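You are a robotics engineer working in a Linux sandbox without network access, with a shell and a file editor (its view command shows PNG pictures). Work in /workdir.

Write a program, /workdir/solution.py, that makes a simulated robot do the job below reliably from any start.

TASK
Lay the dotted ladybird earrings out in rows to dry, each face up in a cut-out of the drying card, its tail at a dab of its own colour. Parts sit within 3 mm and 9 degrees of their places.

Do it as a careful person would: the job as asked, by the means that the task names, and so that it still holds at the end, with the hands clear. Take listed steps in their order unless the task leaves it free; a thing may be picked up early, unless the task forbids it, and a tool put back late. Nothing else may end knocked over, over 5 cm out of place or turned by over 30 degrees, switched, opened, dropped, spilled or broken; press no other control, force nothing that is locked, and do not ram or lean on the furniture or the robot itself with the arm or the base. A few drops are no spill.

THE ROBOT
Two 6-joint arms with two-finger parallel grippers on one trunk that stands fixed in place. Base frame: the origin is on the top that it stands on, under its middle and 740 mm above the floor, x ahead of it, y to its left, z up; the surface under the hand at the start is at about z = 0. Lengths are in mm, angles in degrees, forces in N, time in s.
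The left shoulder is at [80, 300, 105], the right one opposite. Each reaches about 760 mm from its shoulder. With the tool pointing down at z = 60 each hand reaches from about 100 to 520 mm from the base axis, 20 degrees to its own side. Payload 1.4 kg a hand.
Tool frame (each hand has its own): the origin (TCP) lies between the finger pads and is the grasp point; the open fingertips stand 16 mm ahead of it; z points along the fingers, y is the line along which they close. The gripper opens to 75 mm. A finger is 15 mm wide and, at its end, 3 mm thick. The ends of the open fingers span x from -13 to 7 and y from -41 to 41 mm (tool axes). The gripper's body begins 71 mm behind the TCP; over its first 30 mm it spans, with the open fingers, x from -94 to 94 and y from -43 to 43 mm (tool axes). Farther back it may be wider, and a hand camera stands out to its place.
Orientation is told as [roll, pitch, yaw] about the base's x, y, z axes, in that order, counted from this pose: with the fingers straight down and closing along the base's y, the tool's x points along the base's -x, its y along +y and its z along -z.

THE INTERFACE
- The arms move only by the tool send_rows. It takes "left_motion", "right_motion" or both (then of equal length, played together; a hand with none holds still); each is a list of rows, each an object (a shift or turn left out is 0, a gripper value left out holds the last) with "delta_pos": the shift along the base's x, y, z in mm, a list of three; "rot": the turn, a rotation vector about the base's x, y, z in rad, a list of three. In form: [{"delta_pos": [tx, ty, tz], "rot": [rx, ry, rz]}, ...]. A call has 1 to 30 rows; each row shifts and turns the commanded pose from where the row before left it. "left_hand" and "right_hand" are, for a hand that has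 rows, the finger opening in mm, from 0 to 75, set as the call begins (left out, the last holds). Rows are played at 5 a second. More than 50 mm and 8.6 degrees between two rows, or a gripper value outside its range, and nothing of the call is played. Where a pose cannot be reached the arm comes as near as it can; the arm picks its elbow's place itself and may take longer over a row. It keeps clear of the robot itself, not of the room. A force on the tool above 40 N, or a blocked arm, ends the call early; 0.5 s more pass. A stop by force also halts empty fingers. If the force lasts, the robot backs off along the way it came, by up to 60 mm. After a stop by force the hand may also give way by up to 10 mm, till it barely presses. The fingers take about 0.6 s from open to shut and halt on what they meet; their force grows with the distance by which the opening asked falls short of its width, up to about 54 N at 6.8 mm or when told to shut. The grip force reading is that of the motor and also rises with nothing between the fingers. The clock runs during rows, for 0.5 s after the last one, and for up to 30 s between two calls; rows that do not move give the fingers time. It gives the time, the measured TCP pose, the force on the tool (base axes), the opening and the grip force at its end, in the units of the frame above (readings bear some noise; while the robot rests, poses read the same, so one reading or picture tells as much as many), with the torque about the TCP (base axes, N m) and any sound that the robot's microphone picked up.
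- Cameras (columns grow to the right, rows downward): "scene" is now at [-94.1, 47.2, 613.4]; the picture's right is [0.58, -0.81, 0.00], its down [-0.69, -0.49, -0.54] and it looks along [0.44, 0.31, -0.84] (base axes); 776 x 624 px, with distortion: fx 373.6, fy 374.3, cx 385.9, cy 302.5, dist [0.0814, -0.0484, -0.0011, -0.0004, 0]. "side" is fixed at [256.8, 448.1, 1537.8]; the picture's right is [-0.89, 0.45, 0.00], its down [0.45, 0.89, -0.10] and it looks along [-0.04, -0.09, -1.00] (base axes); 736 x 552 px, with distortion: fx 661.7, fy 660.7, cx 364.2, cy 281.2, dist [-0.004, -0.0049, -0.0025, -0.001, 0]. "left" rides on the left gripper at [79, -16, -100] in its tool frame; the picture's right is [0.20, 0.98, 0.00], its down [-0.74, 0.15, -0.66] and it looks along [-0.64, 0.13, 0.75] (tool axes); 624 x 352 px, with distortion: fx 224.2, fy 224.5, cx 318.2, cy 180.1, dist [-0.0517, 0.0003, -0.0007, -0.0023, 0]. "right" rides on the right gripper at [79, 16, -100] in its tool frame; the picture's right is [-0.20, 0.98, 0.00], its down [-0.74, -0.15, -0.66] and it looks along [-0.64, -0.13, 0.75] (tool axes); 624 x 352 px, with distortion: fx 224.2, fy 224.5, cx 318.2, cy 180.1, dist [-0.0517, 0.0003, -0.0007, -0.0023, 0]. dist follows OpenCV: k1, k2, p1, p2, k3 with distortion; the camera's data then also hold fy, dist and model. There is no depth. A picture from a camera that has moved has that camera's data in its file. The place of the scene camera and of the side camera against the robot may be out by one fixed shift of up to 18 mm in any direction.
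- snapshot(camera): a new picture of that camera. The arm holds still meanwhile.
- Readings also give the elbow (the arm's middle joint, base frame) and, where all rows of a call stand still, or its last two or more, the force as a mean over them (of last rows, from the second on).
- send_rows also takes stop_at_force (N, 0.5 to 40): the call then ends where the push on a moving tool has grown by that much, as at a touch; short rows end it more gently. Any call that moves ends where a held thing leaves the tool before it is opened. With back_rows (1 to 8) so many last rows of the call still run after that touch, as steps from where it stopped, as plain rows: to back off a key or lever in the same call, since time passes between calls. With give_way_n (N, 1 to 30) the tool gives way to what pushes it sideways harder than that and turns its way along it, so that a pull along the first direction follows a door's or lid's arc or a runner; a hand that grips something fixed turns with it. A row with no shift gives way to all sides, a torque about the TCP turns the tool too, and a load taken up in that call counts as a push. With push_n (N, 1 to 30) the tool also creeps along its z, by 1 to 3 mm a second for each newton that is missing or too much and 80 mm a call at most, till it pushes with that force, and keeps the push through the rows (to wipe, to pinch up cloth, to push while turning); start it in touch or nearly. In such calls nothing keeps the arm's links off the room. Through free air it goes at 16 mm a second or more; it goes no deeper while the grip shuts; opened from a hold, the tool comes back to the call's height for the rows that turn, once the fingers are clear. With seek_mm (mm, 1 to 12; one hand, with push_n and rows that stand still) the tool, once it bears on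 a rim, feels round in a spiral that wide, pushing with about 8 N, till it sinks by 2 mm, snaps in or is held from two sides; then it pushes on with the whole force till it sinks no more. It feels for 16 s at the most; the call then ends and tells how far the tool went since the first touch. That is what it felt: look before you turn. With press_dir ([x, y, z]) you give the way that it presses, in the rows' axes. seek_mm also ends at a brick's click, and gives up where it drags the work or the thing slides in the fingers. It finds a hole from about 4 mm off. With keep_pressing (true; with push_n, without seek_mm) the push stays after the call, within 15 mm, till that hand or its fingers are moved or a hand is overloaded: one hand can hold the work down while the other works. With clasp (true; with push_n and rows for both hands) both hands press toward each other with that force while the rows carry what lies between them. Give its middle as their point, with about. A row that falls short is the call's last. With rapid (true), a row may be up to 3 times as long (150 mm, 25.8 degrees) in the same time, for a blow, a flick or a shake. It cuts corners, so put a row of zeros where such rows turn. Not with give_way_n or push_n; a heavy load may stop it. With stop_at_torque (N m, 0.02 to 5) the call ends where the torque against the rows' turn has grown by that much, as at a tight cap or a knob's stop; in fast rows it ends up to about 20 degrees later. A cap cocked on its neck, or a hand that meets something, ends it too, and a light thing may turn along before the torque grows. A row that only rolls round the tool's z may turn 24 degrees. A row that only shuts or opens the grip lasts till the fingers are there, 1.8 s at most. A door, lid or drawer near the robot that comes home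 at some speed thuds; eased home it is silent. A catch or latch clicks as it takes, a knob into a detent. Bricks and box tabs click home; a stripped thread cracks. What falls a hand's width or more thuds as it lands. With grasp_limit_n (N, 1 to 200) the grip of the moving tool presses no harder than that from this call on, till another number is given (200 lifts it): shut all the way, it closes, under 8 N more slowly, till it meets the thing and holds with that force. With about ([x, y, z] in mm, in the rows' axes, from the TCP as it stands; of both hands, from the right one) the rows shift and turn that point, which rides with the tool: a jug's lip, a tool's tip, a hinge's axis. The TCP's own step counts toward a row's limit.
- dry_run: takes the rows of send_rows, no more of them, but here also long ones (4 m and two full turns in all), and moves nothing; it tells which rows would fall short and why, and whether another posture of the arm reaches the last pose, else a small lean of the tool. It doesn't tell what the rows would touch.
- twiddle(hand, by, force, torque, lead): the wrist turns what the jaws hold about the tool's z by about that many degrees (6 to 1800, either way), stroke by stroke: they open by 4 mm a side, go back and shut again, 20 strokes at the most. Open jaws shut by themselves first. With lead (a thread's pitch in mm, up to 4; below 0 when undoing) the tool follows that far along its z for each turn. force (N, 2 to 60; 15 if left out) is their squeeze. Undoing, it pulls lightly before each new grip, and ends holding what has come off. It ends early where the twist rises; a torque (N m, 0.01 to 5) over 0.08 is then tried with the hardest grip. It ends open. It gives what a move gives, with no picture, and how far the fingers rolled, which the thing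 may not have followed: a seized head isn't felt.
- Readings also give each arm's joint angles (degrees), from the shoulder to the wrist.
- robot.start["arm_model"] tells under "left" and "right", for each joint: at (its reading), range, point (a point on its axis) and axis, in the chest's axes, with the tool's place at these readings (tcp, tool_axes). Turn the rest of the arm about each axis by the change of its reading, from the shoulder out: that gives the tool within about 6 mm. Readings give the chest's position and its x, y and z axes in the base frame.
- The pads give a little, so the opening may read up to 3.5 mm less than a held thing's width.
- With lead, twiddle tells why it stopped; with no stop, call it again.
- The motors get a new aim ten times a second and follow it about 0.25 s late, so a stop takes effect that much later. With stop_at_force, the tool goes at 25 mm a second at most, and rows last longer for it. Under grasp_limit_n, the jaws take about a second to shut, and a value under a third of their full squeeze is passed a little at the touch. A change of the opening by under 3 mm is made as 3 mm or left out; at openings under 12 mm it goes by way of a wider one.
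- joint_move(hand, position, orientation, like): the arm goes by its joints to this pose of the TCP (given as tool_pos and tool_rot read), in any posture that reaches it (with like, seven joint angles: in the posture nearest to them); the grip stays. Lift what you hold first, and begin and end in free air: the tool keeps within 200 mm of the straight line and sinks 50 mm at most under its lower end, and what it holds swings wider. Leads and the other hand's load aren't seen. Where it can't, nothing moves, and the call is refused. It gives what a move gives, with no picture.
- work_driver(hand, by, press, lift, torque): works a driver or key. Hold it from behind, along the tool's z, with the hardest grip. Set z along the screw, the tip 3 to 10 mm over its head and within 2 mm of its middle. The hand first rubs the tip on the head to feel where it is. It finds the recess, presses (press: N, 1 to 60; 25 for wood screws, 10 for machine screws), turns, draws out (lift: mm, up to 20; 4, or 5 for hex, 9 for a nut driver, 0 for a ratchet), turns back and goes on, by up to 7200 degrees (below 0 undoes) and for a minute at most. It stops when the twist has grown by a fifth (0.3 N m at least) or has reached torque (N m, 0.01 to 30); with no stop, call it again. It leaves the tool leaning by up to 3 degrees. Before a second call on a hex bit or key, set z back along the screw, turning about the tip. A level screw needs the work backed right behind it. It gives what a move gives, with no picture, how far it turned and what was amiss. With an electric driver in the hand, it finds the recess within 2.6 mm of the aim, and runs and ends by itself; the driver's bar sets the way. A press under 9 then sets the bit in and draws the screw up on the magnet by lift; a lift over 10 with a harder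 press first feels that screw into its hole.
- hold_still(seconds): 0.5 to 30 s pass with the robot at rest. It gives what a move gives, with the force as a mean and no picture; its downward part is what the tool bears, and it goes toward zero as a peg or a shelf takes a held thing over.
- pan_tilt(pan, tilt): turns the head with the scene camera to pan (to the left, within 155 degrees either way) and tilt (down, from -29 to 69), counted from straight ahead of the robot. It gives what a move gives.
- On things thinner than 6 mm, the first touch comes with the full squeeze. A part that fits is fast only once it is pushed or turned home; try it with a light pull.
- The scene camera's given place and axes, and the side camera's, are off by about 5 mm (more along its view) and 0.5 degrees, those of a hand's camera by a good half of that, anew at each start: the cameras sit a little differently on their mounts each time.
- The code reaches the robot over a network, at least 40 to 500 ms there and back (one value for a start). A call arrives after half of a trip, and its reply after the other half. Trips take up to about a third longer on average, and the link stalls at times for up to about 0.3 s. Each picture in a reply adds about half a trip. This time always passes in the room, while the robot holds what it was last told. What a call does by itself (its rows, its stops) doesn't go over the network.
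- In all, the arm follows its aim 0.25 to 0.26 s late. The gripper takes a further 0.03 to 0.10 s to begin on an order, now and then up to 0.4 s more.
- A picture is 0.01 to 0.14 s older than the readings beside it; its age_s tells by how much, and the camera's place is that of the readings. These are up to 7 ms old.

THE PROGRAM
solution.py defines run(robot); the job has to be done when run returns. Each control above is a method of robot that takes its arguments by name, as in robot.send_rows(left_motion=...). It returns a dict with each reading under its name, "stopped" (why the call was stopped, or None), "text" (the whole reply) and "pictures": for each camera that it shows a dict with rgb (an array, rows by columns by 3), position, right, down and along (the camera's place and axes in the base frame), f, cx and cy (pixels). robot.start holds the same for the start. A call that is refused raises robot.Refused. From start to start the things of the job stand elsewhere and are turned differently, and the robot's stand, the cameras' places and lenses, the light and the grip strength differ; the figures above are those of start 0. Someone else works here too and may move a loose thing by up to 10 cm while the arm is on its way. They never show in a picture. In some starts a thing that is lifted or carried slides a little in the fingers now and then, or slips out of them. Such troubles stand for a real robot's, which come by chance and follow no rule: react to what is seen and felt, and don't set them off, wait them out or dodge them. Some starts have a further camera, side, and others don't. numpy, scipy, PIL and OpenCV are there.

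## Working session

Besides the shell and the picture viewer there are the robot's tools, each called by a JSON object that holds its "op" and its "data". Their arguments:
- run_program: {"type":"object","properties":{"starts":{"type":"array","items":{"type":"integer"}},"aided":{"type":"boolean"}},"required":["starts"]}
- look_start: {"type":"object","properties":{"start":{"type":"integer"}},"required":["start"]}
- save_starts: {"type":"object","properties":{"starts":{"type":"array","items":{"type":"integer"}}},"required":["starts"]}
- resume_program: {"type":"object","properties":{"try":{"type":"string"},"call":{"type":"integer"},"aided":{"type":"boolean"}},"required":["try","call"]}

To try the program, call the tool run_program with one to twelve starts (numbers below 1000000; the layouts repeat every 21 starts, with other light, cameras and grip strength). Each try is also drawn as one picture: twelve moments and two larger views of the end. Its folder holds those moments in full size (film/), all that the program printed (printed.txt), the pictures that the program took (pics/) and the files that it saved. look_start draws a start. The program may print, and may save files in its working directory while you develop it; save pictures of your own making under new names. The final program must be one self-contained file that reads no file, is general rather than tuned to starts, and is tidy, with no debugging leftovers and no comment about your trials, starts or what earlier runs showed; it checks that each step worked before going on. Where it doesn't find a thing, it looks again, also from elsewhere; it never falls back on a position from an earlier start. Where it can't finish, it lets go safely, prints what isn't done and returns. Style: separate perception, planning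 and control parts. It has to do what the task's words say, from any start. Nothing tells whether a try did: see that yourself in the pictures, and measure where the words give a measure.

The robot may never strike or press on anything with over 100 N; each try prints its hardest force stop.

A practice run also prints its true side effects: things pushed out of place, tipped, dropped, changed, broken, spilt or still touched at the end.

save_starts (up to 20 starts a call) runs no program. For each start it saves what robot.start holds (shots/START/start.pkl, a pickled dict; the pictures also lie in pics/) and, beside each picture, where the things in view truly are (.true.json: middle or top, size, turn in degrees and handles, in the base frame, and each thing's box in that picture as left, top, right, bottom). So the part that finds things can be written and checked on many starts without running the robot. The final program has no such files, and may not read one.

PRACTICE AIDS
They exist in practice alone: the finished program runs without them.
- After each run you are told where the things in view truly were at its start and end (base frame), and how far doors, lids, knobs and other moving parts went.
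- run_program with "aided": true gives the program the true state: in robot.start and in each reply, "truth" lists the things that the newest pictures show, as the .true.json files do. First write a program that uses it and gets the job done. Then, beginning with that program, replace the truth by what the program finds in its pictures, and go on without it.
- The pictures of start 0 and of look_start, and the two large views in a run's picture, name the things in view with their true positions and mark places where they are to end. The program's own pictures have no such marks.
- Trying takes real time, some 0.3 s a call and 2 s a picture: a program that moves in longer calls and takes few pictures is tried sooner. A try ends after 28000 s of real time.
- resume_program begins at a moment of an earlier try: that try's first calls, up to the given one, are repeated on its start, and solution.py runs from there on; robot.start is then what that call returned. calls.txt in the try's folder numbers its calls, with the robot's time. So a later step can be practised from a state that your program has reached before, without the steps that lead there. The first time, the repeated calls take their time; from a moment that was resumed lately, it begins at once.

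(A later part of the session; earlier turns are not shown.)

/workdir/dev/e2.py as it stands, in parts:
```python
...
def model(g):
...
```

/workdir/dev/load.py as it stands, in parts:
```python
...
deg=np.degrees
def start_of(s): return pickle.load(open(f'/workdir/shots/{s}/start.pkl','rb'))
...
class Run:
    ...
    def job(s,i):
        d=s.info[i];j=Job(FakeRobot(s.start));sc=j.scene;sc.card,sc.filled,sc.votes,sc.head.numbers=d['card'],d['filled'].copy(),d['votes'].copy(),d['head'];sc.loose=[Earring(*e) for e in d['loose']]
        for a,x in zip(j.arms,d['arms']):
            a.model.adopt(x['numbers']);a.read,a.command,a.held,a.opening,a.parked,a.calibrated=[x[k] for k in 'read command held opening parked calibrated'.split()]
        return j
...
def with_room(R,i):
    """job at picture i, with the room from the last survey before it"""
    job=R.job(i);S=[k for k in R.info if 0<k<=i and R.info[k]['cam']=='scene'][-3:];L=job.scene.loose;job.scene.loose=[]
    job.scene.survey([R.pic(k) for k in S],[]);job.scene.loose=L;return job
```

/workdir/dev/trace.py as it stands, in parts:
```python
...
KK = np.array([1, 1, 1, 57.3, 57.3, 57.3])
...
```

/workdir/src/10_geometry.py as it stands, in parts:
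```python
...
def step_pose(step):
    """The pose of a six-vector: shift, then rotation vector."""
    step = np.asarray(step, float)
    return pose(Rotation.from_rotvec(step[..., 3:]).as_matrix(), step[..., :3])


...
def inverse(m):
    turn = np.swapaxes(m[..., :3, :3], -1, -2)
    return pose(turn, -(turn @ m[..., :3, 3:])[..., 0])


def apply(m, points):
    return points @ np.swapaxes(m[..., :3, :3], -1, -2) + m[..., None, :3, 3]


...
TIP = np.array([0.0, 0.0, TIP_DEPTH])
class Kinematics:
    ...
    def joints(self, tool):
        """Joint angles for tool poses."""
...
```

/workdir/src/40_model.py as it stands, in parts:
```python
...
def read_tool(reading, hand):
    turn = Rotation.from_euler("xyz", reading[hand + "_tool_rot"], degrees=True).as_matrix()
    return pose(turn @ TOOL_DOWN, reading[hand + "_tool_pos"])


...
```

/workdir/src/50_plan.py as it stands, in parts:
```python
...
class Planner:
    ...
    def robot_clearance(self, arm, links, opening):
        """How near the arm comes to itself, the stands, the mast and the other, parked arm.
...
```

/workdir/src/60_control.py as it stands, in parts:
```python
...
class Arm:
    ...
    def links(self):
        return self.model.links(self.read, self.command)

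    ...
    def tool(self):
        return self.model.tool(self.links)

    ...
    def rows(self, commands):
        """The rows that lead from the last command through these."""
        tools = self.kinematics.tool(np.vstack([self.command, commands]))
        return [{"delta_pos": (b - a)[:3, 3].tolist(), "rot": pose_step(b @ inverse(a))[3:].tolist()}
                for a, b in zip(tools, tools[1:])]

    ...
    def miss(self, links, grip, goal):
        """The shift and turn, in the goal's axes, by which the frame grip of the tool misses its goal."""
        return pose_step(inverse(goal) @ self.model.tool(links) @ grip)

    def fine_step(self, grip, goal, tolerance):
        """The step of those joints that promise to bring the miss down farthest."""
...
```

```bash
cd /workdir; cat > dev/u9.py <<'E'
exec(open('/workdir/dev/load.py').read())
R=Run('022_start12');job=with_room(R,62);a=job.arms[0];k=a.kinematics;pl=job.planner
print(deg(k.low),deg(k.high),deg(a.model.numbers[:6]))
M=[l for l in R.log if l[0]=='move']
for lo,hi in ((225,241),(288,297),(739,768)):
    for m,n in zip(M,M[1:]):
        if lo<=m[1]<=hi:
            read=k.joints(read_tool(m[2],'left'));cmd=n[3][0];L=a.model.links(read,cmd)
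            print(m[1],deg(read).round(1),'cmd-read',deg(cmd-read).round(1),'F',m[2]['left_ft_force'],'tip',apply(a.model.tool(L),TIP[None])[0].round(1),'clr %.0f'%pl.robot_clearance(a,L[None],30.)[0])
    print()
E
python3 dev/u9.py
```

```text
[-173.  -88.    2.  -88.  -88. -118.] [148. 118. 175.  88.  88. 118.] [ 0.08  0.15 -0.01 -2.07 -0.43 -0.19]
225 [ 39.2 -20.1 135.9  59.   -7.8 -46.9] cmd-read [ 0.   0.2  0.3 -0.2 -0.1 -0. ] F [0.9, 0.5, 1.6] tip [200.  400.3  39.2] clr 63
228 [ 39.7 -18.  141.6  52.9  -7.7 -46.8] cmd-read [-0.2  0.6  0.6 -2.7 -0.1 -0.1] F [-0.3, -1.3, 5.2] tip [191.9 394.9   9.5] clr 52
229 [ 39.7 -17.  141.1  53.3  -7.6 -46.6] cmd-read [ 0.1  0.4  0.7 -2.7  0.1 -0.1] F [-0.3, -1.1, 6.4] tip [192.3 394.8   9.3] clr 53
230 [ 39.6 -16.2 140.6  53.6  -7.6 -46.7] cmd-read [ 0.2  0.4  0.6 -2.6  0.1 -0.1] F [-0.1, 1.4, 6.6] tip [192.7 394.6   9.1] clr 54
231 [ 39.5 -17.4 141.3  52.8  -7.7 -46.7] cmd-read [ 0.2  0.6  0.5 -1.6  0.1  0. ] F [-1.7, -0.2, 3.5] tip [194.5 396.    9.6] clr 54
232 [ 39.5 -16.7 140.9  53.   -7.6 -46.7] cmd-read [ 0.   0.7  0.6 -2.1 -0.1 -0.2] F [0.1, 0.8, 7.2] tip [194.3 396.1   9.2] clr 55
233 [ 39.6 -16.  140.4  53.3  -7.6 -46.7] cmd-read [ 0.1  0.6  0.7 -2.2 -0.   0. ] F [0.3, 0.4, 6.6] tip [194.4 396.1   9.3] clr 55
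234 [ 39.4 -17.9 141.5  52.5  -7.7 -46.8] cmd-read [ 0.2  1.1  0.4 -1.7  0.1  0. ] F [-3.9, -2.1, 5.3] tip [194.7 396.1   9.7] clr 54
235 [ 39.5 -17.4 141.4  52.5  -7.7 -46.8] cmd-read [ 0.   1.2  2.4 -4.6 -0.1 -0.2] F [-0.7, 0.0, 17.4] tip [194.1 395.8   9.9] clr 54
236 [ 39.5 -17.5 141.3  52.8  -7.6 -46.8] cmd-read [ 0.1  0.2  0.2  0.1 -0.1 -0. ] F [-0.8, -0.4, 1.4] tip [195.4 396.6   9.6] clr 55
238 [ 39.4 -18.1 140.7  54.1  -7.7 -47.3] cmd-read [ 0.2  0.3  0.2 -0.5 -0.   0.5] F [0.3, -0.6, 0.9] tip [194.3 395.4  13.6] clr 55
240 [ 37.5 -16.9 140.7  52.4  -7.7 -48.2] cmd-read [-0.3 -0.7 -0.   0.2 -0.3 -0.3] F [1.0, 1.7, -2.0] tip [203.1 394.8  10.1] clr 61
241 [ 37.5 -18.2 140.6  53.   -7.7 -48.3] cmd-read [-0.2  0.2  0.3 -0.7 -0.   0. ] F [-1.5, -1.3, -1.0] tip [202.6 394.6  14.4] clr 60

290 [ 44.  -19.7 143.2  61.2 -10.3 -98.3] cmd-read [ 0.2 -0.2  0.5 -1.7 -0.1  0.1] F [3.1, -0.3, 4.0] tip [181.3 397.8   6.8] clr 34
291 [ 43.8 -19.5 143.2  61.2 -10.3 -98.3] cmd-read [ 0.3  0.2  0.2 -1.4 -0.1 -0. ] F [-1.2, 0.2, 4.6] tip [182.  397.5   6.6] clr 34
292 [ 43.7 -19.5 143.1  61.3 -10.4 -98.5] cmd-read [ 0.2  0.3  0.2 -1.4 -0.3 -0. ] F [-0.8, 0.3, 3.3] tip [182.  397.5   6.7] clr 34
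293 [ 43.8 -19.2 143.   61.3 -10.4 -98.5] cmd-read [ 0.   0.1  0.3 -1.4 -0.4 -0.1] F [0.0, 0.0, 3.0] tip [181.9 397.8   6.5] clr 34
294 [ 43.9 -19.  142.8  61.4 -10.4 -98.3] cmd-read [ 0.1  0.1  0.3 -1.4 -0.4 -0.2] F [0.7, -0.3, 4.0] tip [181.9 398.    6.5] clr 35
295 [ 44.  -18.3 142.5  61.6 -10.4 -98.2] cmd-read [-0.  -0.3  0.5 -1.5 -0.3 -0.1] F [0.6, -0.6, 3.8] tip [181.5 398.6   6.5] clr 35
296 [ 44.  -18.4 142.5  61.7 -10.4 -98.2] cmd-read [ 0.2 -0.   0.1 -1.2 -0.2  0. ] F [-0.5, -0.7, 3.6] tip [181.7 398.5   6.5] clr 35
297 [ 44.  -20.3 143.6  60.6 -10.3 -97.4] cmd-read [ 0.2  1.3  1.6 -3.4 -0.4 -0.8] F [-2.3, -1.2, 11.0] tip [181.7 397.8   7.4] clr 34

739 [-58.8   6.3 122.2  49.2  -8.2 109.6] cmd-read [ 0.5 -0.  -0.2 -0.  -0.   0.1] F [0.4, -2.0, -0.1] tip [277.6  64.1  16. ] clr 127
741 [-59.3   6.9 122.2  49.3  -9.3 107.8] cmd-read [ 0.4  0.  -0.4 -0.   0.4  0.8] F [0.8, 2.2, -2.4] tip [278.   66.8  14.1] clr 126
743 [-59.6   6.9 122.2  49.3  -9.2 108. ] cmd-read [ 0.3  0.  -0.4 -0.   0.2  0.4] F [1.2, 1.2, -0.9] tip [277.   65.3  14.2] clr 125
745 [-59.9   6.9 122.2  49.2  -9.7 107.3] cmd-read [ 0.4  0.  -0.4  0.   0.3  0.6] F [-0.2, 2.0, -1.1] tip [276.5  65.   14.7] clr 124
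747 [-60.1   7.4 122.2  49.2 -10.1 107.5] cmd-read [ 0.2 -0.1 -0.5  0.1  0.1  0.4] F [-0.2, 2.5, -1.7] tip [276.6  66.   12.4] clr 123
749 [-60.4   7.5 122.2  49.3 -10.8 107.6] cmd-read [ 0.3  0.  -0.4 -0.   0.3  0.4] F [0.5, 1.4, -0.9] tip [277.3  65.5  13.5] clr 123
751 [-60.6   7.4 122.3  49.1 -11.  107.2] cmd-read [ 0.2  0.1 -0.5  0.1  0.1  0.3] F [0.2, 4.1, -0.4] tip [277.2  65.5  13.8] clr 123
753 [-60.6   7.4 122.2  49.2 -11.3 106.7] cmd-read [ 0.2  0.1 -0.4 -0.1  0.2  0.4] F [0.8, 2.3, -0.2] tip [277.7  66.   14.6] clr 123
755 [-60.7   7.4 122.2  49.4 -11.4 107.6] cmd-read [ 0.2  0.1 -0.4 -0.   0.1  0.3] F [-1.2, 2.1, -0.3] tip [277.2  65.6  14.6] clr 122
757 [-60.8   7.4 122.1  49.3 -11.6 106.7] cmd-read [ 0.2  0.  -0.5  0.1  0.1  0.6] F [0.2, 0.9, -1.0] tip [277.2  65.6  14.8] clr 122
759 [-61.1   7.6 122.2  49.3 -11.8 107. ] cmd-read [ 0.3  0.1 -0.5  0.1  0.1  0.5] F [1.2, 2.1, -1.2] tip [276.4  65.   14. ] clr 121
761 [-61.5   7.7 122.1  49.4 -12.4 106.7] cmd-read [ 0.5  0.  -0.4 -0.   0.3  0.5] F [-1.1, 1.6, -1.4] tip [276.   64.6  14.8] clr 120
763 [-61.2   7.6 122.1  49.4 -11.5 107.4] cmd-read [ 0.7  0.1 -0.4  0.   0.2  0.4] F [-0.3, 0.2, -0.9] tip [274.8  63.3  13.9] clr 119
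765 [-61.    7.6 122.1  49.4 -11.5 107.3] cmd-read [ 0.7  0.  -0.4 -0.   0.3  0.4] F [-0.3, 1.8, -0.7] tip [275.7  64.1  13.8] clr 120
767 [-61.3   7.6 122.1  49.3 -12.2 106.4] cmd-read [ 0.3  0.1 -0.5  0.1  0.3  0.5] F [-0.3, 3.5, -1.3] tip [277.   65.5  14.8] clr 121
```

```bash
cd /workdir; cat > dev/u10.py <<'E'
exec(open('/workdir/dev/load.py').read())
R=Run('022_start12');job=R.job(62);a=job.arms[0];k=a.kinematics
M=[l for l in R.log if l[0]=='move'];rows=[]
for m,n in zip(M,M[1:]):
    read=k.joints(read_tool(m[2],'left'));rows.append((m[1],*deg(n[3][0]-read),*deg(read)))
r=np.array(rows)
for lo in range(360,800,20):
    q=(r[:,0]>=lo)&(r[:,0]<lo+20)
    if q.any():print(lo,np.median(r[q,1:7],0).round(1),'roll',r[q,12].min().round(),r[q,12].max().round(),'az',r[q,7].min().round(),r[q,7].max().round())
print([l[:60] for l in R.trace if 'survey' in l][-4:])
print(M[-40][2].keys())
E
python3 dev/u10.py; sed -n '735,742p' runs/022_start12/calls.txt | cut -c1-300
```

```text
360 [ 0.1 -0.1 -0.3  0.1 -0.1  0.1] roll -57.0 -0.0 az -17.0 62.0
380 [ 0.1 -0.1 -0.3  0.1 -0.1  0. ] roll -94.0 2.0 az 56.0 71.0
400 [ 0.2  0.  -0.2 -0.3 -0.   0.2] roll -94.0 37.0 az 5.0 56.0
420 [ 0.1 -0.1 -0.3 -0.3 -0.1  0.2] roll 38.0 97.0 az -71.0 44.0
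440 [ 0.1 -0.1 -0.3 -0.2 -0.   0.2] roll 21.0 97.0 az -71.0 31.0
460 [ 0.2 -0.  -0.  -0.3 -0.2  0.2] roll -31.0 21.0 az -46.0 30.0
480 [ 0.1 -0.1  0.1 -0.7 -0.1  0. ] roll -49.0 31.0 az -26.0 29.0
500 [ 0.  -0.1  0.1 -0.4 -0.1  0. ] roll -43.0 43.0 az -26.0 46.0
520 [ 0.1 -0.1  0.  -0.4 -0.1  0.1] roll -42.0 -13.0 az -14.0 46.0
540 [ 0.1 -0.   0.1 -0.4 -0.   0. ] roll -13.0 81.0 az -14.0 120.0
560 [-0.   0.1 -0.  -0.4 -0.1 -0.1] roll -24.0 81.0 az -24.0 120.0
580 [ 0.1 -0.1  0.1 -0.4 -0.1  0. ] roll -76.0 -24.0 az -128.0 -24.0
600 [ 0.1  0.   0.1 -0.4 -0.1  0.1] roll -76.0 59.0 az -128.0 59.0
620 [ 0.  -0.  -0.2 -0.3 -0.   0.1] roll -6.0 60.0 az -4.0 56.0
640 [ 0.1 -0.2  0.2 -0.5 -0.1  0.1] roll -104.0 -3.0 az -68.0 -4.0
660 [ 0.1 -0.1  0.1 -0.2 -0.2  0. ] roll -98.0 -85.0 az -68.0 -49.0
680 [ 0.1 -0.1 -0.  -0.5 -0.1  0.1] roll -9.0 -1.0 az 11.0 30.0
700 [ 0.1 -0.1 -0.1 -0.4 -0.1  0.1] roll -24.0 10.0 az -25.0 27.0
720 [ 0.2 -0.1 -0.2 -0.2 -0.   0.2] roll 36.0 110.0 az -59.0 -44.0
740 [ 0.3  0.  -0.4  0.   0.2  0.4] roll 107.0 108.0 az -61.0 -59.0
760 [ 0.5  0.1 -0.4  0.   0.3  0.4] roll 0.0 107.0 az -62.0 0.0
780 [ 0.   0.2 -0.3 -0.1  0.   0. ] roll -59.0 1.0 az -1.0 38.0
[' 310 p 76   504s   survey', ' 347 p 83   566s   survey', ' 357 p 86   584s    survey', ' 786 p227  1122s   survey']
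dict_keys(['stopped', 't', 'left_tool_pos', 'left_tool_rot', 'left_ft_force', 'left_mean force', 'left_ft_torque', 'left_opening', 'left_finger_force', 'left_joint angles', 'left_elbow', 'right_tool_pos', 'right_tool_rot', 'right_ft_force', 'right_mean force', 'right_ft_torque', 'right_opening', 'right_finger_force', 'right_joint angles', 'right_elbow', "left joints allow a turn about the tool's z of", 'chest position', 'chest axes', 'head pan, tilt'])
735 1065.0 s dry_run
736 1068.0 s send_rows
737 1068.1 s snapshot
738 1068.3 s dry_run
739 1070.3 s send_rows
740 1070.4 s snapshot
741 1071.8 s send_rows
742 1071.9 s snapshot
```

```bash
cd /workdir; cat > dev/u11.py <<'E'
exec(open('/workdir/dev/load.py').read())
R=Run('022_start12');ms=[l[2] for l in R.log if l[0]=='settle' and 760<l[1]<770][0]
for n,i in enumerate(range(210,224)):
    j=R.job(i);a=j.arms[0];grip=j.DRIFT@a.held;goal=a.tool@grip@inverse(step_pose(ms[n]));st=a.fine_step(grip,goal,j.SEAT_TOLERANCE);b=R.job(i+1).arms[0]
    print(i,'want',deg(st).round(2),'got',deg(b.links-a.links).round(2),'pred',a.miss(b.links,grip,goal)[:3].round(1),'seen',ms[n+1][:3].round(1))
E
python3 dev/u11.py
```

```text
210 want [ 0.    0.64  0.    0.   -0.72 -1.08] got [-0.37  0.63 -0.01  0.06 -1.06 -1.91] pred [-0.8 -0.2  0.2] seen [-0.   0.2 -0. ]
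211 want [0.   0.   0.   0.   0.   0.53] got [-0.25 -0.03  0.02 -0.04  0.03  0.29] pred [-1.  -1.1  0. ] seen [-1.  -1.   0.1]
212 want [ 0.    0.    0.    0.   -0.42 -0.2 ] got [-0.33  0.02 -0.08  0.05 -0.49 -0.62] pred [-1.  -1.2  0.9] seen [-1.1 -1.1  0.7]
213 want [ 0.    0.34  0.    0.   -0.55  0.42] got [-0.22  0.57  0.05 -0.06 -0.43  0.05] pred [-1.4 -0.5 -1.8] seen [-1.4 -0.6 -1.5]
214 want [ 0.    0.    0.    0.   -0.54  0.37] got [-0.27 -0.   -0.   -0.05 -0.66  0.2 ] pred [-0.6 -1.  -0.6] seen [-0.8 -1.  -0.6]
215 want [ 0.    0.    0.    0.   -0.37 -0.41] got [-0.09 -0.06  0.03 -0.02 -0.21 -0.4 ] pred [-0.7 -0.7 -0.2] seen [-0.9 -1.  -0.2]
216 want [ 0.    0.    0.    0.   -0.39 -0.29] got [-0.08  0.05 -0.05 -0.02 -0.34 -0.45] pred [-0.3 -0.8  0.2] seen [-0.3 -0.5  0.3]
217 want [ 0.    0.    0.    0.23 -0.22  0.93] got [-0.08 -0.04 -0.09  0.31 -0.03  0.93] pred [-0.7 -0.9  0.8] seen [-0.7 -1.   0.4]
218 want [ 0.    0.    0.    0.   -0.31 -0.56] got [-0.2   0.01  0.05 -0.1  -0.19 -1.02] pred [-1.1 -0.8  0.5] seen [-0.9 -0.6  0.8]
219 want [ 0.    0.27  0.    0.   -0.38  0.55] got [-0.25  0.18  0.06 -0.   -0.15  0.38] pred [-1.7 -1.1 -0.2] seen [-1.6 -1.2 -0.3]
220 want [ 0.    0.    0.    0.   -0.65 -0.22] got [-0.43  0.01 -0.04  0.03 -0.65 -0.34] pred [-1.7 -1.8  0.7] seen [-1.7 -1.8  0.7]
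221 want [0.97 0.   0.   0.   0.89 0.85] got [ 0.13  0.02  0.01 -0.05  0.9   0.62] pred [-3.3 -3.2 -0.6] seen [-3.7 -3.4 -0.5]
222 want [0.93 0.   0.   0.   0.   0.12] got [ 0.26  0.02 -0.09  0.08  0.   -0.03] pred [-2.6 -2.6 -0.3] seen [-1.9 -1.9 -0.5]
223 want [ 0.    0.    0.    0.   -0.79 -0.74] got [-0.08  0.02  0.06 -0.1  -0.74 -0.92] pred [-0.5 -0.4  0.3] seen [-0.9 -0.9  0.7]
```

```bash
cd /workdir; cat > dev/u12.py <<'E'
exec(open('/workdir/dev/load.py').read())
rows=[]
for d in sorted(glob.glob('/workdir/runs/02[12]_start*')):
    R=Run(d.split('/')[-1]);prev=''
    for l in R.trace:
        w=l[16:].split()
        if not w or l[5:6]!='p':continue
        if w[0] in('seat','pick','drag'):prev=w[0];hand=w[1]
        if w[0]=='settle' and prev=='seat':
            i=int(l[6:].split()[0]);x=R.info[i]['arms'][hand=='right'];rows.append((int(w[1]),*deg(x['read']),int(d[-11:].split('start')[1]),int(d.split('/')[-1][:3]),i))
r=np.array(rows);print(np.bincount(r[:,0].astype(int)))
for lo,hi in ((0,60),(60,90),(90,100),(100,105),(105,120)):
    q=(abs(r[:,6])>=lo)&(abs(r[:,6])<hi);print(lo,hi,q.sum(),r[q,0].mean().round(1),r[q,0].max())
print(r[r[:,0]>6].round())
E
python3 dev/u12.py
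```

```text
[ 7 86 60 40 16 18  8  6  6  5  9  7 10  7  5]
0 60 220 3.6 14.0
60 90 17 5.7 13.0
90 100 14 4.1 11.0
100 105 13 3.5 12.0
105 120 26 4.4 14.0
[[  11.    7.  -12.  136.   52.    0.   33.    0.   21.   34.]
 [  11.    9.   -2.  127.   42.    2.   10.    0.   21.  148.]
 [   8.   31.   -3.  128.   46.    4.   31.   10.   21.   70.]
 [  11.   77.  -10.  138.   50.    9. -103.   10.   21.  128.]
 [  12.   89.    1.  137.   54.   26.  -64.   10.   21.  180.]
 [  11.   36.    5.  121.   39.   11.   36.   14.   21.   65.]
 [  13.   -7.   -9.  135.   35.    3.    6.   14.   21.  174.]
 [  11.   43.   25.   95.   59.   -3.    7.   15.   21.  176.]
 [  12.  -72.   46.   62.   65.  -12.  109.   15.   21.  233.]
 [  12.   49.    3.  124.   53.   -2.   62.   19.   21.   35.]
 [   8.   81.    5.  126.   48.   18.  -87.   19.   21.   50.]
 [  12.  -66.   22.  102.   51.   -8.  110.   19.   21.  207.]
 [  13.  -78.   43.   64.   64.  -17.  -68.   19.   21.  249.]
 [  14.   59.    6.  122.   48.    8. -109.   19.   21.  291.]
 [  10.   70.   11.  114.   55.   -2.  -97.   19.   21.  325.]
 [   8.  -70.   46.   61.   71.    2.  105.   19.   21.  359.]
 [  10.   36.    7.  119.   46.   -2.  -12.   20.   21.   32.]
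 [   7.  -61.   32.   84.   63.    1. -106.   20.   21.  112.]
 [   9.  -75.   32.   83.   64.   -0.   60.   20.   21.  152.]
 [   7.  -31.   11.  114.   48.   -6.  -31.    3.   21.  139.]
 [  10.  -55.    7.  118.   55.   -0.   35.    4.   21.  101.]
 [  12.  -49.   32.   83.   63.   -1.   42.    4.   21.  133.]
 [  13.   77.   38.   76.   73.    1.   -5.    4.   21.  216.]
 [  14.   74.   30.   86.   60.    1.  -20.    4.   21.  237.]
 [   7.  -37.   27.   93.   60.   -2.   52.    4.   21.  276.]
 [  14.   59.   23.   98.   56.    0.  -45.    6.   21.   81.]
 [  10.   54.   29.   89.   59.   -0.  -49.    6.   21.   98.]
 [  12.  -66.   19.  105.   57.    2.   10.    6.   21.  120.]
 [   9.  -48.   37.   76.   58.    7.   27.    6.   21.  157.]
 [  14.  -44.   42.   66.   63.    7.   30.    6.   21.  183.]
 [   8.   22.   12.  114.   56.   -1.   48.    7.   21.   31.]
 [  10.   30.   17.  107.   58.   -1.   30.    7.   21.   48.]
 [  10.  -25.    3.  123.   44.   -3.  -20.    1.   22.   33.]
 [  12.  -58.   27.   92.   59.    2.  -55.    1.   22.  102.]
 [   9.  -36.   11.  113.   47.   -5.  -33.    1.   22.  144.]
 [  12.   38.   25.   96.   61.   -0.   40.    1.   22.  213.]
 [   7.  -71.   -5.  134.   53.   -9.   97.   12.   22.  115.]
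 [  10.  -14.  -15.  140.   39.   -5.  -13.   12.   22.  151.]
 [  14.  -61.    8.  122.   49.  -12.  106.   12.   22.  224.]
 [  13.    3.    1.  128.   61.   -4.   21.   14.   22.   37.]
 [   7.  -17.   -8.  134.   35.   -1.   -3.   14.   22.  191.]
 [  12.  -28.   10.  118.   59.    2.  -23.   17.   22.  168.]
 [   8.   10.   15.  126.   70.   -2.    2.   17.   22.  198.]
 [  12.   58.   47.   61.   73.   10. -103.   18.   22.   49.]
 [  13.  -67.   44.   68.   68.   -9.  108.   18.   22.  111.]
 [  13.  -35.   20.  103.   61.    0.  -40.   18.   22.  155.]
 [   9.   39.   33.   82.   58.    5.   21.   18.   22.  174.]
 [  10.   49.    3.  124.   53.   -2.   62.   19.   22.   33.]
 [   8.   53.   33.   82.   60.    8.   65.   19.   22.   57.]
 [  11.  -81.    8.  123.   44.  -19.   97.   19.   22.  226.]
 [   7.   44.   33.   83.   66.   -4.  -42.    8.   22.   47.]
 [  11.  -64.   36.   77.   64.    0.   34.    8.   22.  121.]
 [  10.  -65.   34.   81.   63.    1.    7.    8.   22.  166.]
 [   9.   48.   40.   71.   62.   -9.  -39.    8.   22.  185.]
 [  13.   42.   37.   76.   53.  -16.  -42.    8.   22.  205.]]
```

```bash
cd /workdir; cat > dev/u13.py <<'E'
exec(open('/workdir/dev/load.py').read())
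out=[]
for d in sorted(glob.glob('/workdir/runs/02[12]_start*')):
    R=Run(d.split('/')[-1]);prev='';SL={l[1]:l[2] for l in R.log if l[0]=='settle'}
    for l in R.trace:
        w=l[16:].split()
        if not w or l[5:6]!='p':continue
        if w[0] in('seat','pick','drag'):prev=w[0];h=w[1]=='right'
        if w[0]=='settle' and prev=='seat' and int(w[1])>0:
            ms=SL[int(l[:5])];i1=int(l[6:].split()[0]);i0=i1-len(ms)+1;J=[R.job(i) for i in range(i0,i1+1)];W=[];Gt=[];E=[]
            for n,(j,j2) in enumerate(zip(J,J[1:])):
                a,b=j.arms[h],j2.arms[h];grip=j.DRIFT@a.held;goal=a.tool@grip@inverse(step_pose(ms[n]));W.append(deg(a.fine_step(grip,goal,j.SEAT_TOLERANCE)));Gt.append(deg(b.links-a.links));E.append(ms[n+1]-a.miss(b.links,grip,goal))
            out.append(dict(run=d.split('/')[-1],i=i1,W=np.array(W),G=np.array(Gt),E=np.array(E),ms=np.array(ms),q=deg(a.links)))
pickle.dump(out,open('/workdir/dev/pulses.pkl','wb'))
E
python3 dev/u13.py; cat > dev/u14.py <<'E'
exec(open('/workdir/dev/load.py').read())
S=pickle.load(open('/workdir/dev/pulses.pkl','rb'));KK=np.array([1,1,1,57.3,57.3,57.3])
for nm,sel in (('short',lambda s:len(s['W'])<=6),('long',lambda s:len(s['W'])>6)):
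    W,G,E=(np.vstack([s[k] for s in S if sel(s)]) for k in 'WGE');print(nm,len(W),'unexplained sd',(E*KK).std(0))
    for j in range(6):
        z=W[:,j]==0;print('  joint',j,'used %.2f'%(~z).mean(),'idle mean %.3f sd %.3f'%(G[z,j].mean(),G[z,j].std()),*['| %s n%d want %.2f err %.2f sd %.2f'%(t,q.sum(),W[q,j].mean(),(G-W)[q,j].mean(),(G-W)[q,j].std()) for t,q in(('-',W[:,j]<0),('+',W[:,j]>0)) if q.any()])
L=[s for s in S if len(s['W'])>9]
for s in L[::8]:
    print(s['run'],s['i'])
    for w,g,m in list(zip(s['W'],s['G'],s['ms']))[1:8]:print('   ',(m*KK)[[0,1,2,5]].round(1),w.round(2),g.round(2))
E
python3 dev/u14.py
```

```text
short 528 unexplained sd [0.34 0.35 0.19 0.04 0.04 0.08]
  joint 0 used 0.00 idle mean -0.004 sd 0.113 | + n2 want 2.11 err -0.35 sd 0.10
  joint 1 used 0.48 idle mean -0.010 sd 0.075 | - n20 want -0.39 err -0.10 sd 0.24 | + n234 want 0.39 err -0.21 sd 0.19
  joint 2 used 0.00 idle mean -0.005 sd 0.062
  joint 3 used 0.46 idle mean 0.001 sd 0.060 | - n179 want -0.36 err -0.06 sd 0.17 | + n64 want 0.24 err 0.02 sd 0.16
  joint 4 used 0.52 idle mean 0.001 sd 0.028 | - n154 want -0.30 err 0.01 sd 0.11 | + n122 want 0.28 err 0.01 sd 0.13
  joint 5 used 0.56 idle mean -0.001 sd 0.042 | - n131 want -0.33 err -0.02 sd 0.16 | + n163 want 0.36 err 0.01 sd 0.16
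long 583 unexplained sd [0.27 0.36 0.15 0.14 0.03 0.07]
  joint 0 used 0.01 idle mean -0.007 sd 0.105 | + n3 want 1.01 err -0.62 sd 0.20
  joint 1 used 0.31 idle mean -0.001 sd 0.030 | + n178 want 0.32 err -0.24 sd 0.13
  joint 2 used 0.00 idle mean -0.002 sd 0.055
  joint 3 used 0.16 idle mean 0.001 sd 0.050 | - n51 want -0.28 err -0.01 sd 0.21 | + n41 want 0.22 err -0.03 sd 0.16
  joint 4 used 0.36 idle mean 0.003 sd 0.037 | - n110 want -0.24 err 0.05 sd 0.12 | + n98 want 0.22 err -0.11 sd 0.29
  joint 5 used 0.74 idle mean -0.000 sd 0.028 | - n191 want -0.22 err 0.01 sd 0.15 | + n239 want 0.31 err -0.14 sd 0.47
021_start0 34
    [ 0.3 -0.9  1.6 -0.4] [ 0.    0.32  0.    0.   -0.24  0.19] [-0.01  0.24 -0.02  0.   -0.27  0.11]
    [ 0.   0.1  1.2 -0.5] [ 0.    0.    0.    0.    0.   -0.24] [-0.17 -0.05 -0.02 -0.02 -0.05 -0.52]
    [-0.1 -0.2  1.2  0. ] [0.   0.   0.   0.   0.   0.24] [-0.01  0.01  0.02 -0.04  0.01  0.07]
    [-0.  -0.2  1.3 -0. ] [0.   0.   0.   0.   0.   0.18] [ 0.05  0.02  0.02 -0.02  0.01  0.23]
    [ 0.1 -0.1  1.3 -0.2] [0. 0. 0. 0. 0. 0.] [-0.07 -0.   -0.03  0.03  0.   -0.06]
    [ 0.2 -0.1  1.4 -0.2] [0.   0.26 0.   0.   0.   0.17] [ 0.21 -0.04 -0.03  0.14  0.03  0.28]
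    [ 0.3  0.1  1.4 -0.4] [0.  0.3 0.  0.  0.  0. ] [-0.05  0.06  0.   -0.1  -0.   -0.04]
021_start19 35
    [-0.1 -0.   1.4 -0.4] [ 0.    0.    0.    0.    0.   -0.05] [ 0.03 -0.    0.    0.    0.   -0.  ]
    [-0.1 -0.1  1.4 -0.3] [ 0.    0.    0.    0.    0.   -0.01] [-0.04  0.01 -0.01  0.    0.   -0.  ]
    [-0.1 -0.   1.4 -0.3] [ 0.    0.    0.    0.    0.   -0.02] [-0.01 -0.    0.   -0.02 -0.   -0.  ]
    [-0.1 -0.   1.4 -0.3] [ 0.    0.    0.    0.    0.   -0.07] [-0.    0.01 -0.01  0.    0.   -0.07]
    [-0.1 -0.1  1.4 -0.3] [ 0.  0.  0.  0.  0. -0.] [-0.02 -0.01  0.02  0.    0.   -0.02]
    [-0.1 -0.1  1.4 -0.3] [0. 0. 0. 0. 0. 0.] [ 0.    0.01 -0.01 -0.01  0.01  0.03]
    [-0.  -0.1  1.4 -0.3] [0.   0.   0.   0.   0.   0.02] [-0.02 -0.02  0.02  0.01 -0.   -0.02]
021_start4 216
    [-0.2  0.   1.6  0. ] [ 0.  0.  0.  0.  0. -0.] [ 0.06 -0.03  0.01 -0.   -0.    0.02]
    [-0.1  0.   1.6  0.1] [0.   0.   0.   0.   0.   0.04] [-0.06  0.01 -0.02  0.01  0.   -0.02]
    [-0.1 -0.   1.7  0.1] [0.   0.   0.   0.   0.   0.06] [ 0.02  0.02 -0.04  0.01 -0.    0.01]
    [-0.  -0.   1.8  0. ] [0.   0.   0.   0.   0.   0.06] [ 0.12  0.01 -0.03 -0.   -0.    0.02]
    [ 0.  -0.1  1.7  0. ] [0.   0.21 0.   0.   0.   0.  ] [-0.04 -0.02  0.02 -0.03 -0.02 -0.  ]
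    [ 0.  -0.1  1.8  0. ] [0.   0.22 0.   0.   0.   0.  ] [ 0.02  0.   -0.    0.    0.01  0.  ]
    [ 0.  -0.1  1.7  0. ] [0.   0.21 0.   0.   0.   0.  ] [ 0.02  0.    0.    0.01 -0.01  0.01]
022_start1 102
    [-0.2  0.5  1.5  0.1] [ 0.    0.    0.    0.   -0.07 -0.66] [ 0.01 -0.08  0.14 -0.08 -0.03 -0.62]
    [-0.3  0.1  1.5  0.7] [ 0.    0.    0.    0.   -0.07  0.  ] [ 0.08 -0.02  0.03  0.    0.01  0.01]
    [-0.3  0.1  1.5  0.7] [ 0.    0.    0.    0.   -0.08 -0.12] [ 0.02  0.01 -0.02  0.01  0.    0.  ]
    [-0.3  0.2  1.5  0.7] [ 0.    0.    0.    0.   -0.08 -0.14] [-0.01  0.07 -0.03 -0.03 -0.13 -0.04]
    [0.  0.4 1.4 0.8] [ 0.    0.    0.    0.    0.   -0.19] [ 0.02 -0.01 -0.06  0.06  0.   -0.27]
    [0.  0.2 1.4 1. ] [ 0.    0.    0.    0.    0.   -0.01] [ 0.   -0.02  0.04 -0.02 -0.    0.01]
    [0.1 0.3 1.3 1. ] [ 0.    0.    0.   -0.2   0.18  1.  ] [ 0.    0.03 -0.03 -0.08  0.2   1.32]
022_start18 155
    [-0.2  0.1  1.3  1. ] [0.  0.  0.  0.  0.  0.1] [-0.04  0.04 -0.01 -0.07  0.03  0.16]
    [-0.2  0.3  1.2  0.8] [ 0.    0.    0.    0.    0.   -0.12] [ 0.02 -0.01  0.01 -0.   -0.   -0.  ]
    [-0.1  0.3  1.2  0.8] [ 0.    0.    0.    0.    0.   -0.12] [ 0.01  0.02 -0.03  0.02  0.    0.01]
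    [-0.1  0.2  1.3  0.8] [ 0.    0.    0.    0.    0.   -0.08] [ 0.03  0.01 -0.05  0.03 -0.   -0.  ]
    [0.1 0.3 1.2 0.8] [0.   0.   0.   0.   0.1  0.15] [-0.    0.02 -0.03  0.02  0.01  0.21]
    [0.1 0.4 1.3 0.6] [0.   0.   0.   0.   0.12 0.  ] [ 0.03 -0.02  0.01 -0.08  0.11  0.01]
    [-0.   0.2  1.4  0.6] [ 0.    0.    0.    0.    0.   -0.04] [ 0.01  0.02 -0.01  0.06 -0.02  0.  ]
```

```bash
cd /workdir; cat > dev/u15.py <<'E'
exec(open('/workdir/dev/load.py').read())
S=pickle.load(open('/workdir/dev/pulses.pkl','rb'));KK=np.array([1,1,1,57.3,57.3,57.3])
for s in S:
    bad=np.abs(s['G']-s['W']).max()>.75
    if bad:
        k=np.abs(s['G']-s['W']).max(1).argmax();print(s['run'],s['i'],len(s['W']),s['q'].round(),'want',s['W'][k].round(1),'got',s['G'][k].round(1),'n bad',(np.abs(s['G']-s['W']).max(1)>.5).sum())
Z=[s for s in pickle.load(open('/workdir/dev/seats2.pkl','rb')) if s['miss'] is not None]
z=np.array([s['settle'][2] for s in Z]);r=np.array([s['miss']-s['settle'][[0,1,5]] for s in Z])
for lo,hi in((-2,-.4),(-.4,.2),(.2,.7),(.7,1.1),(1.1,2.5)):q=(z>=lo)&(z<hi);print(lo,hi,q.sum(),r[q].std(0))
m=np.array([s['ms'][0] for s in S])*KK;print('first miss',m.mean(0),m.std(0))
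print(start_of(0)['arm_model']['left']['range'])
E
python3 dev/u15.py
```

```text
022_start12 224 14 [-61.   8. 122.  50. -11. 107.] want [1.  0.  0.  0.  0.9 0.9] got [ 0.1  0.   0.  -0.1  0.9  0.6] n bad 3
022_start14 37 13 [  4.   1. 128.  61.  -2.  22.] want [0.  0.  0.  0.  0.3 1.9] got [-1.4 -0.  -0.   0.1 -2.4 -1.9] n bad 13
-2 -0.4 30 [0.41 0.36 0.69]
-0.4 0.2 65 [0.34 0.39 0.91]
0.2 0.7 83 [0.45 0.35 0.72]
0.7 1.1 82 [0.39 0.37 0.66]
1.1 2.5 28 [0.47 0.44 0.6 ]
first miss [-0.29  0.04  1.39 -0.    0.08 -0.  ] [1.43 0.92 1.37 0.21 0.31 0.24]
[[-148.0, 173.0], [-88.0, 118.0], [0.0, 0.0], [2.0, 175.0], [-88.0, 88.0], [2.0, 178.0], [-118.0, 118.0]]
```

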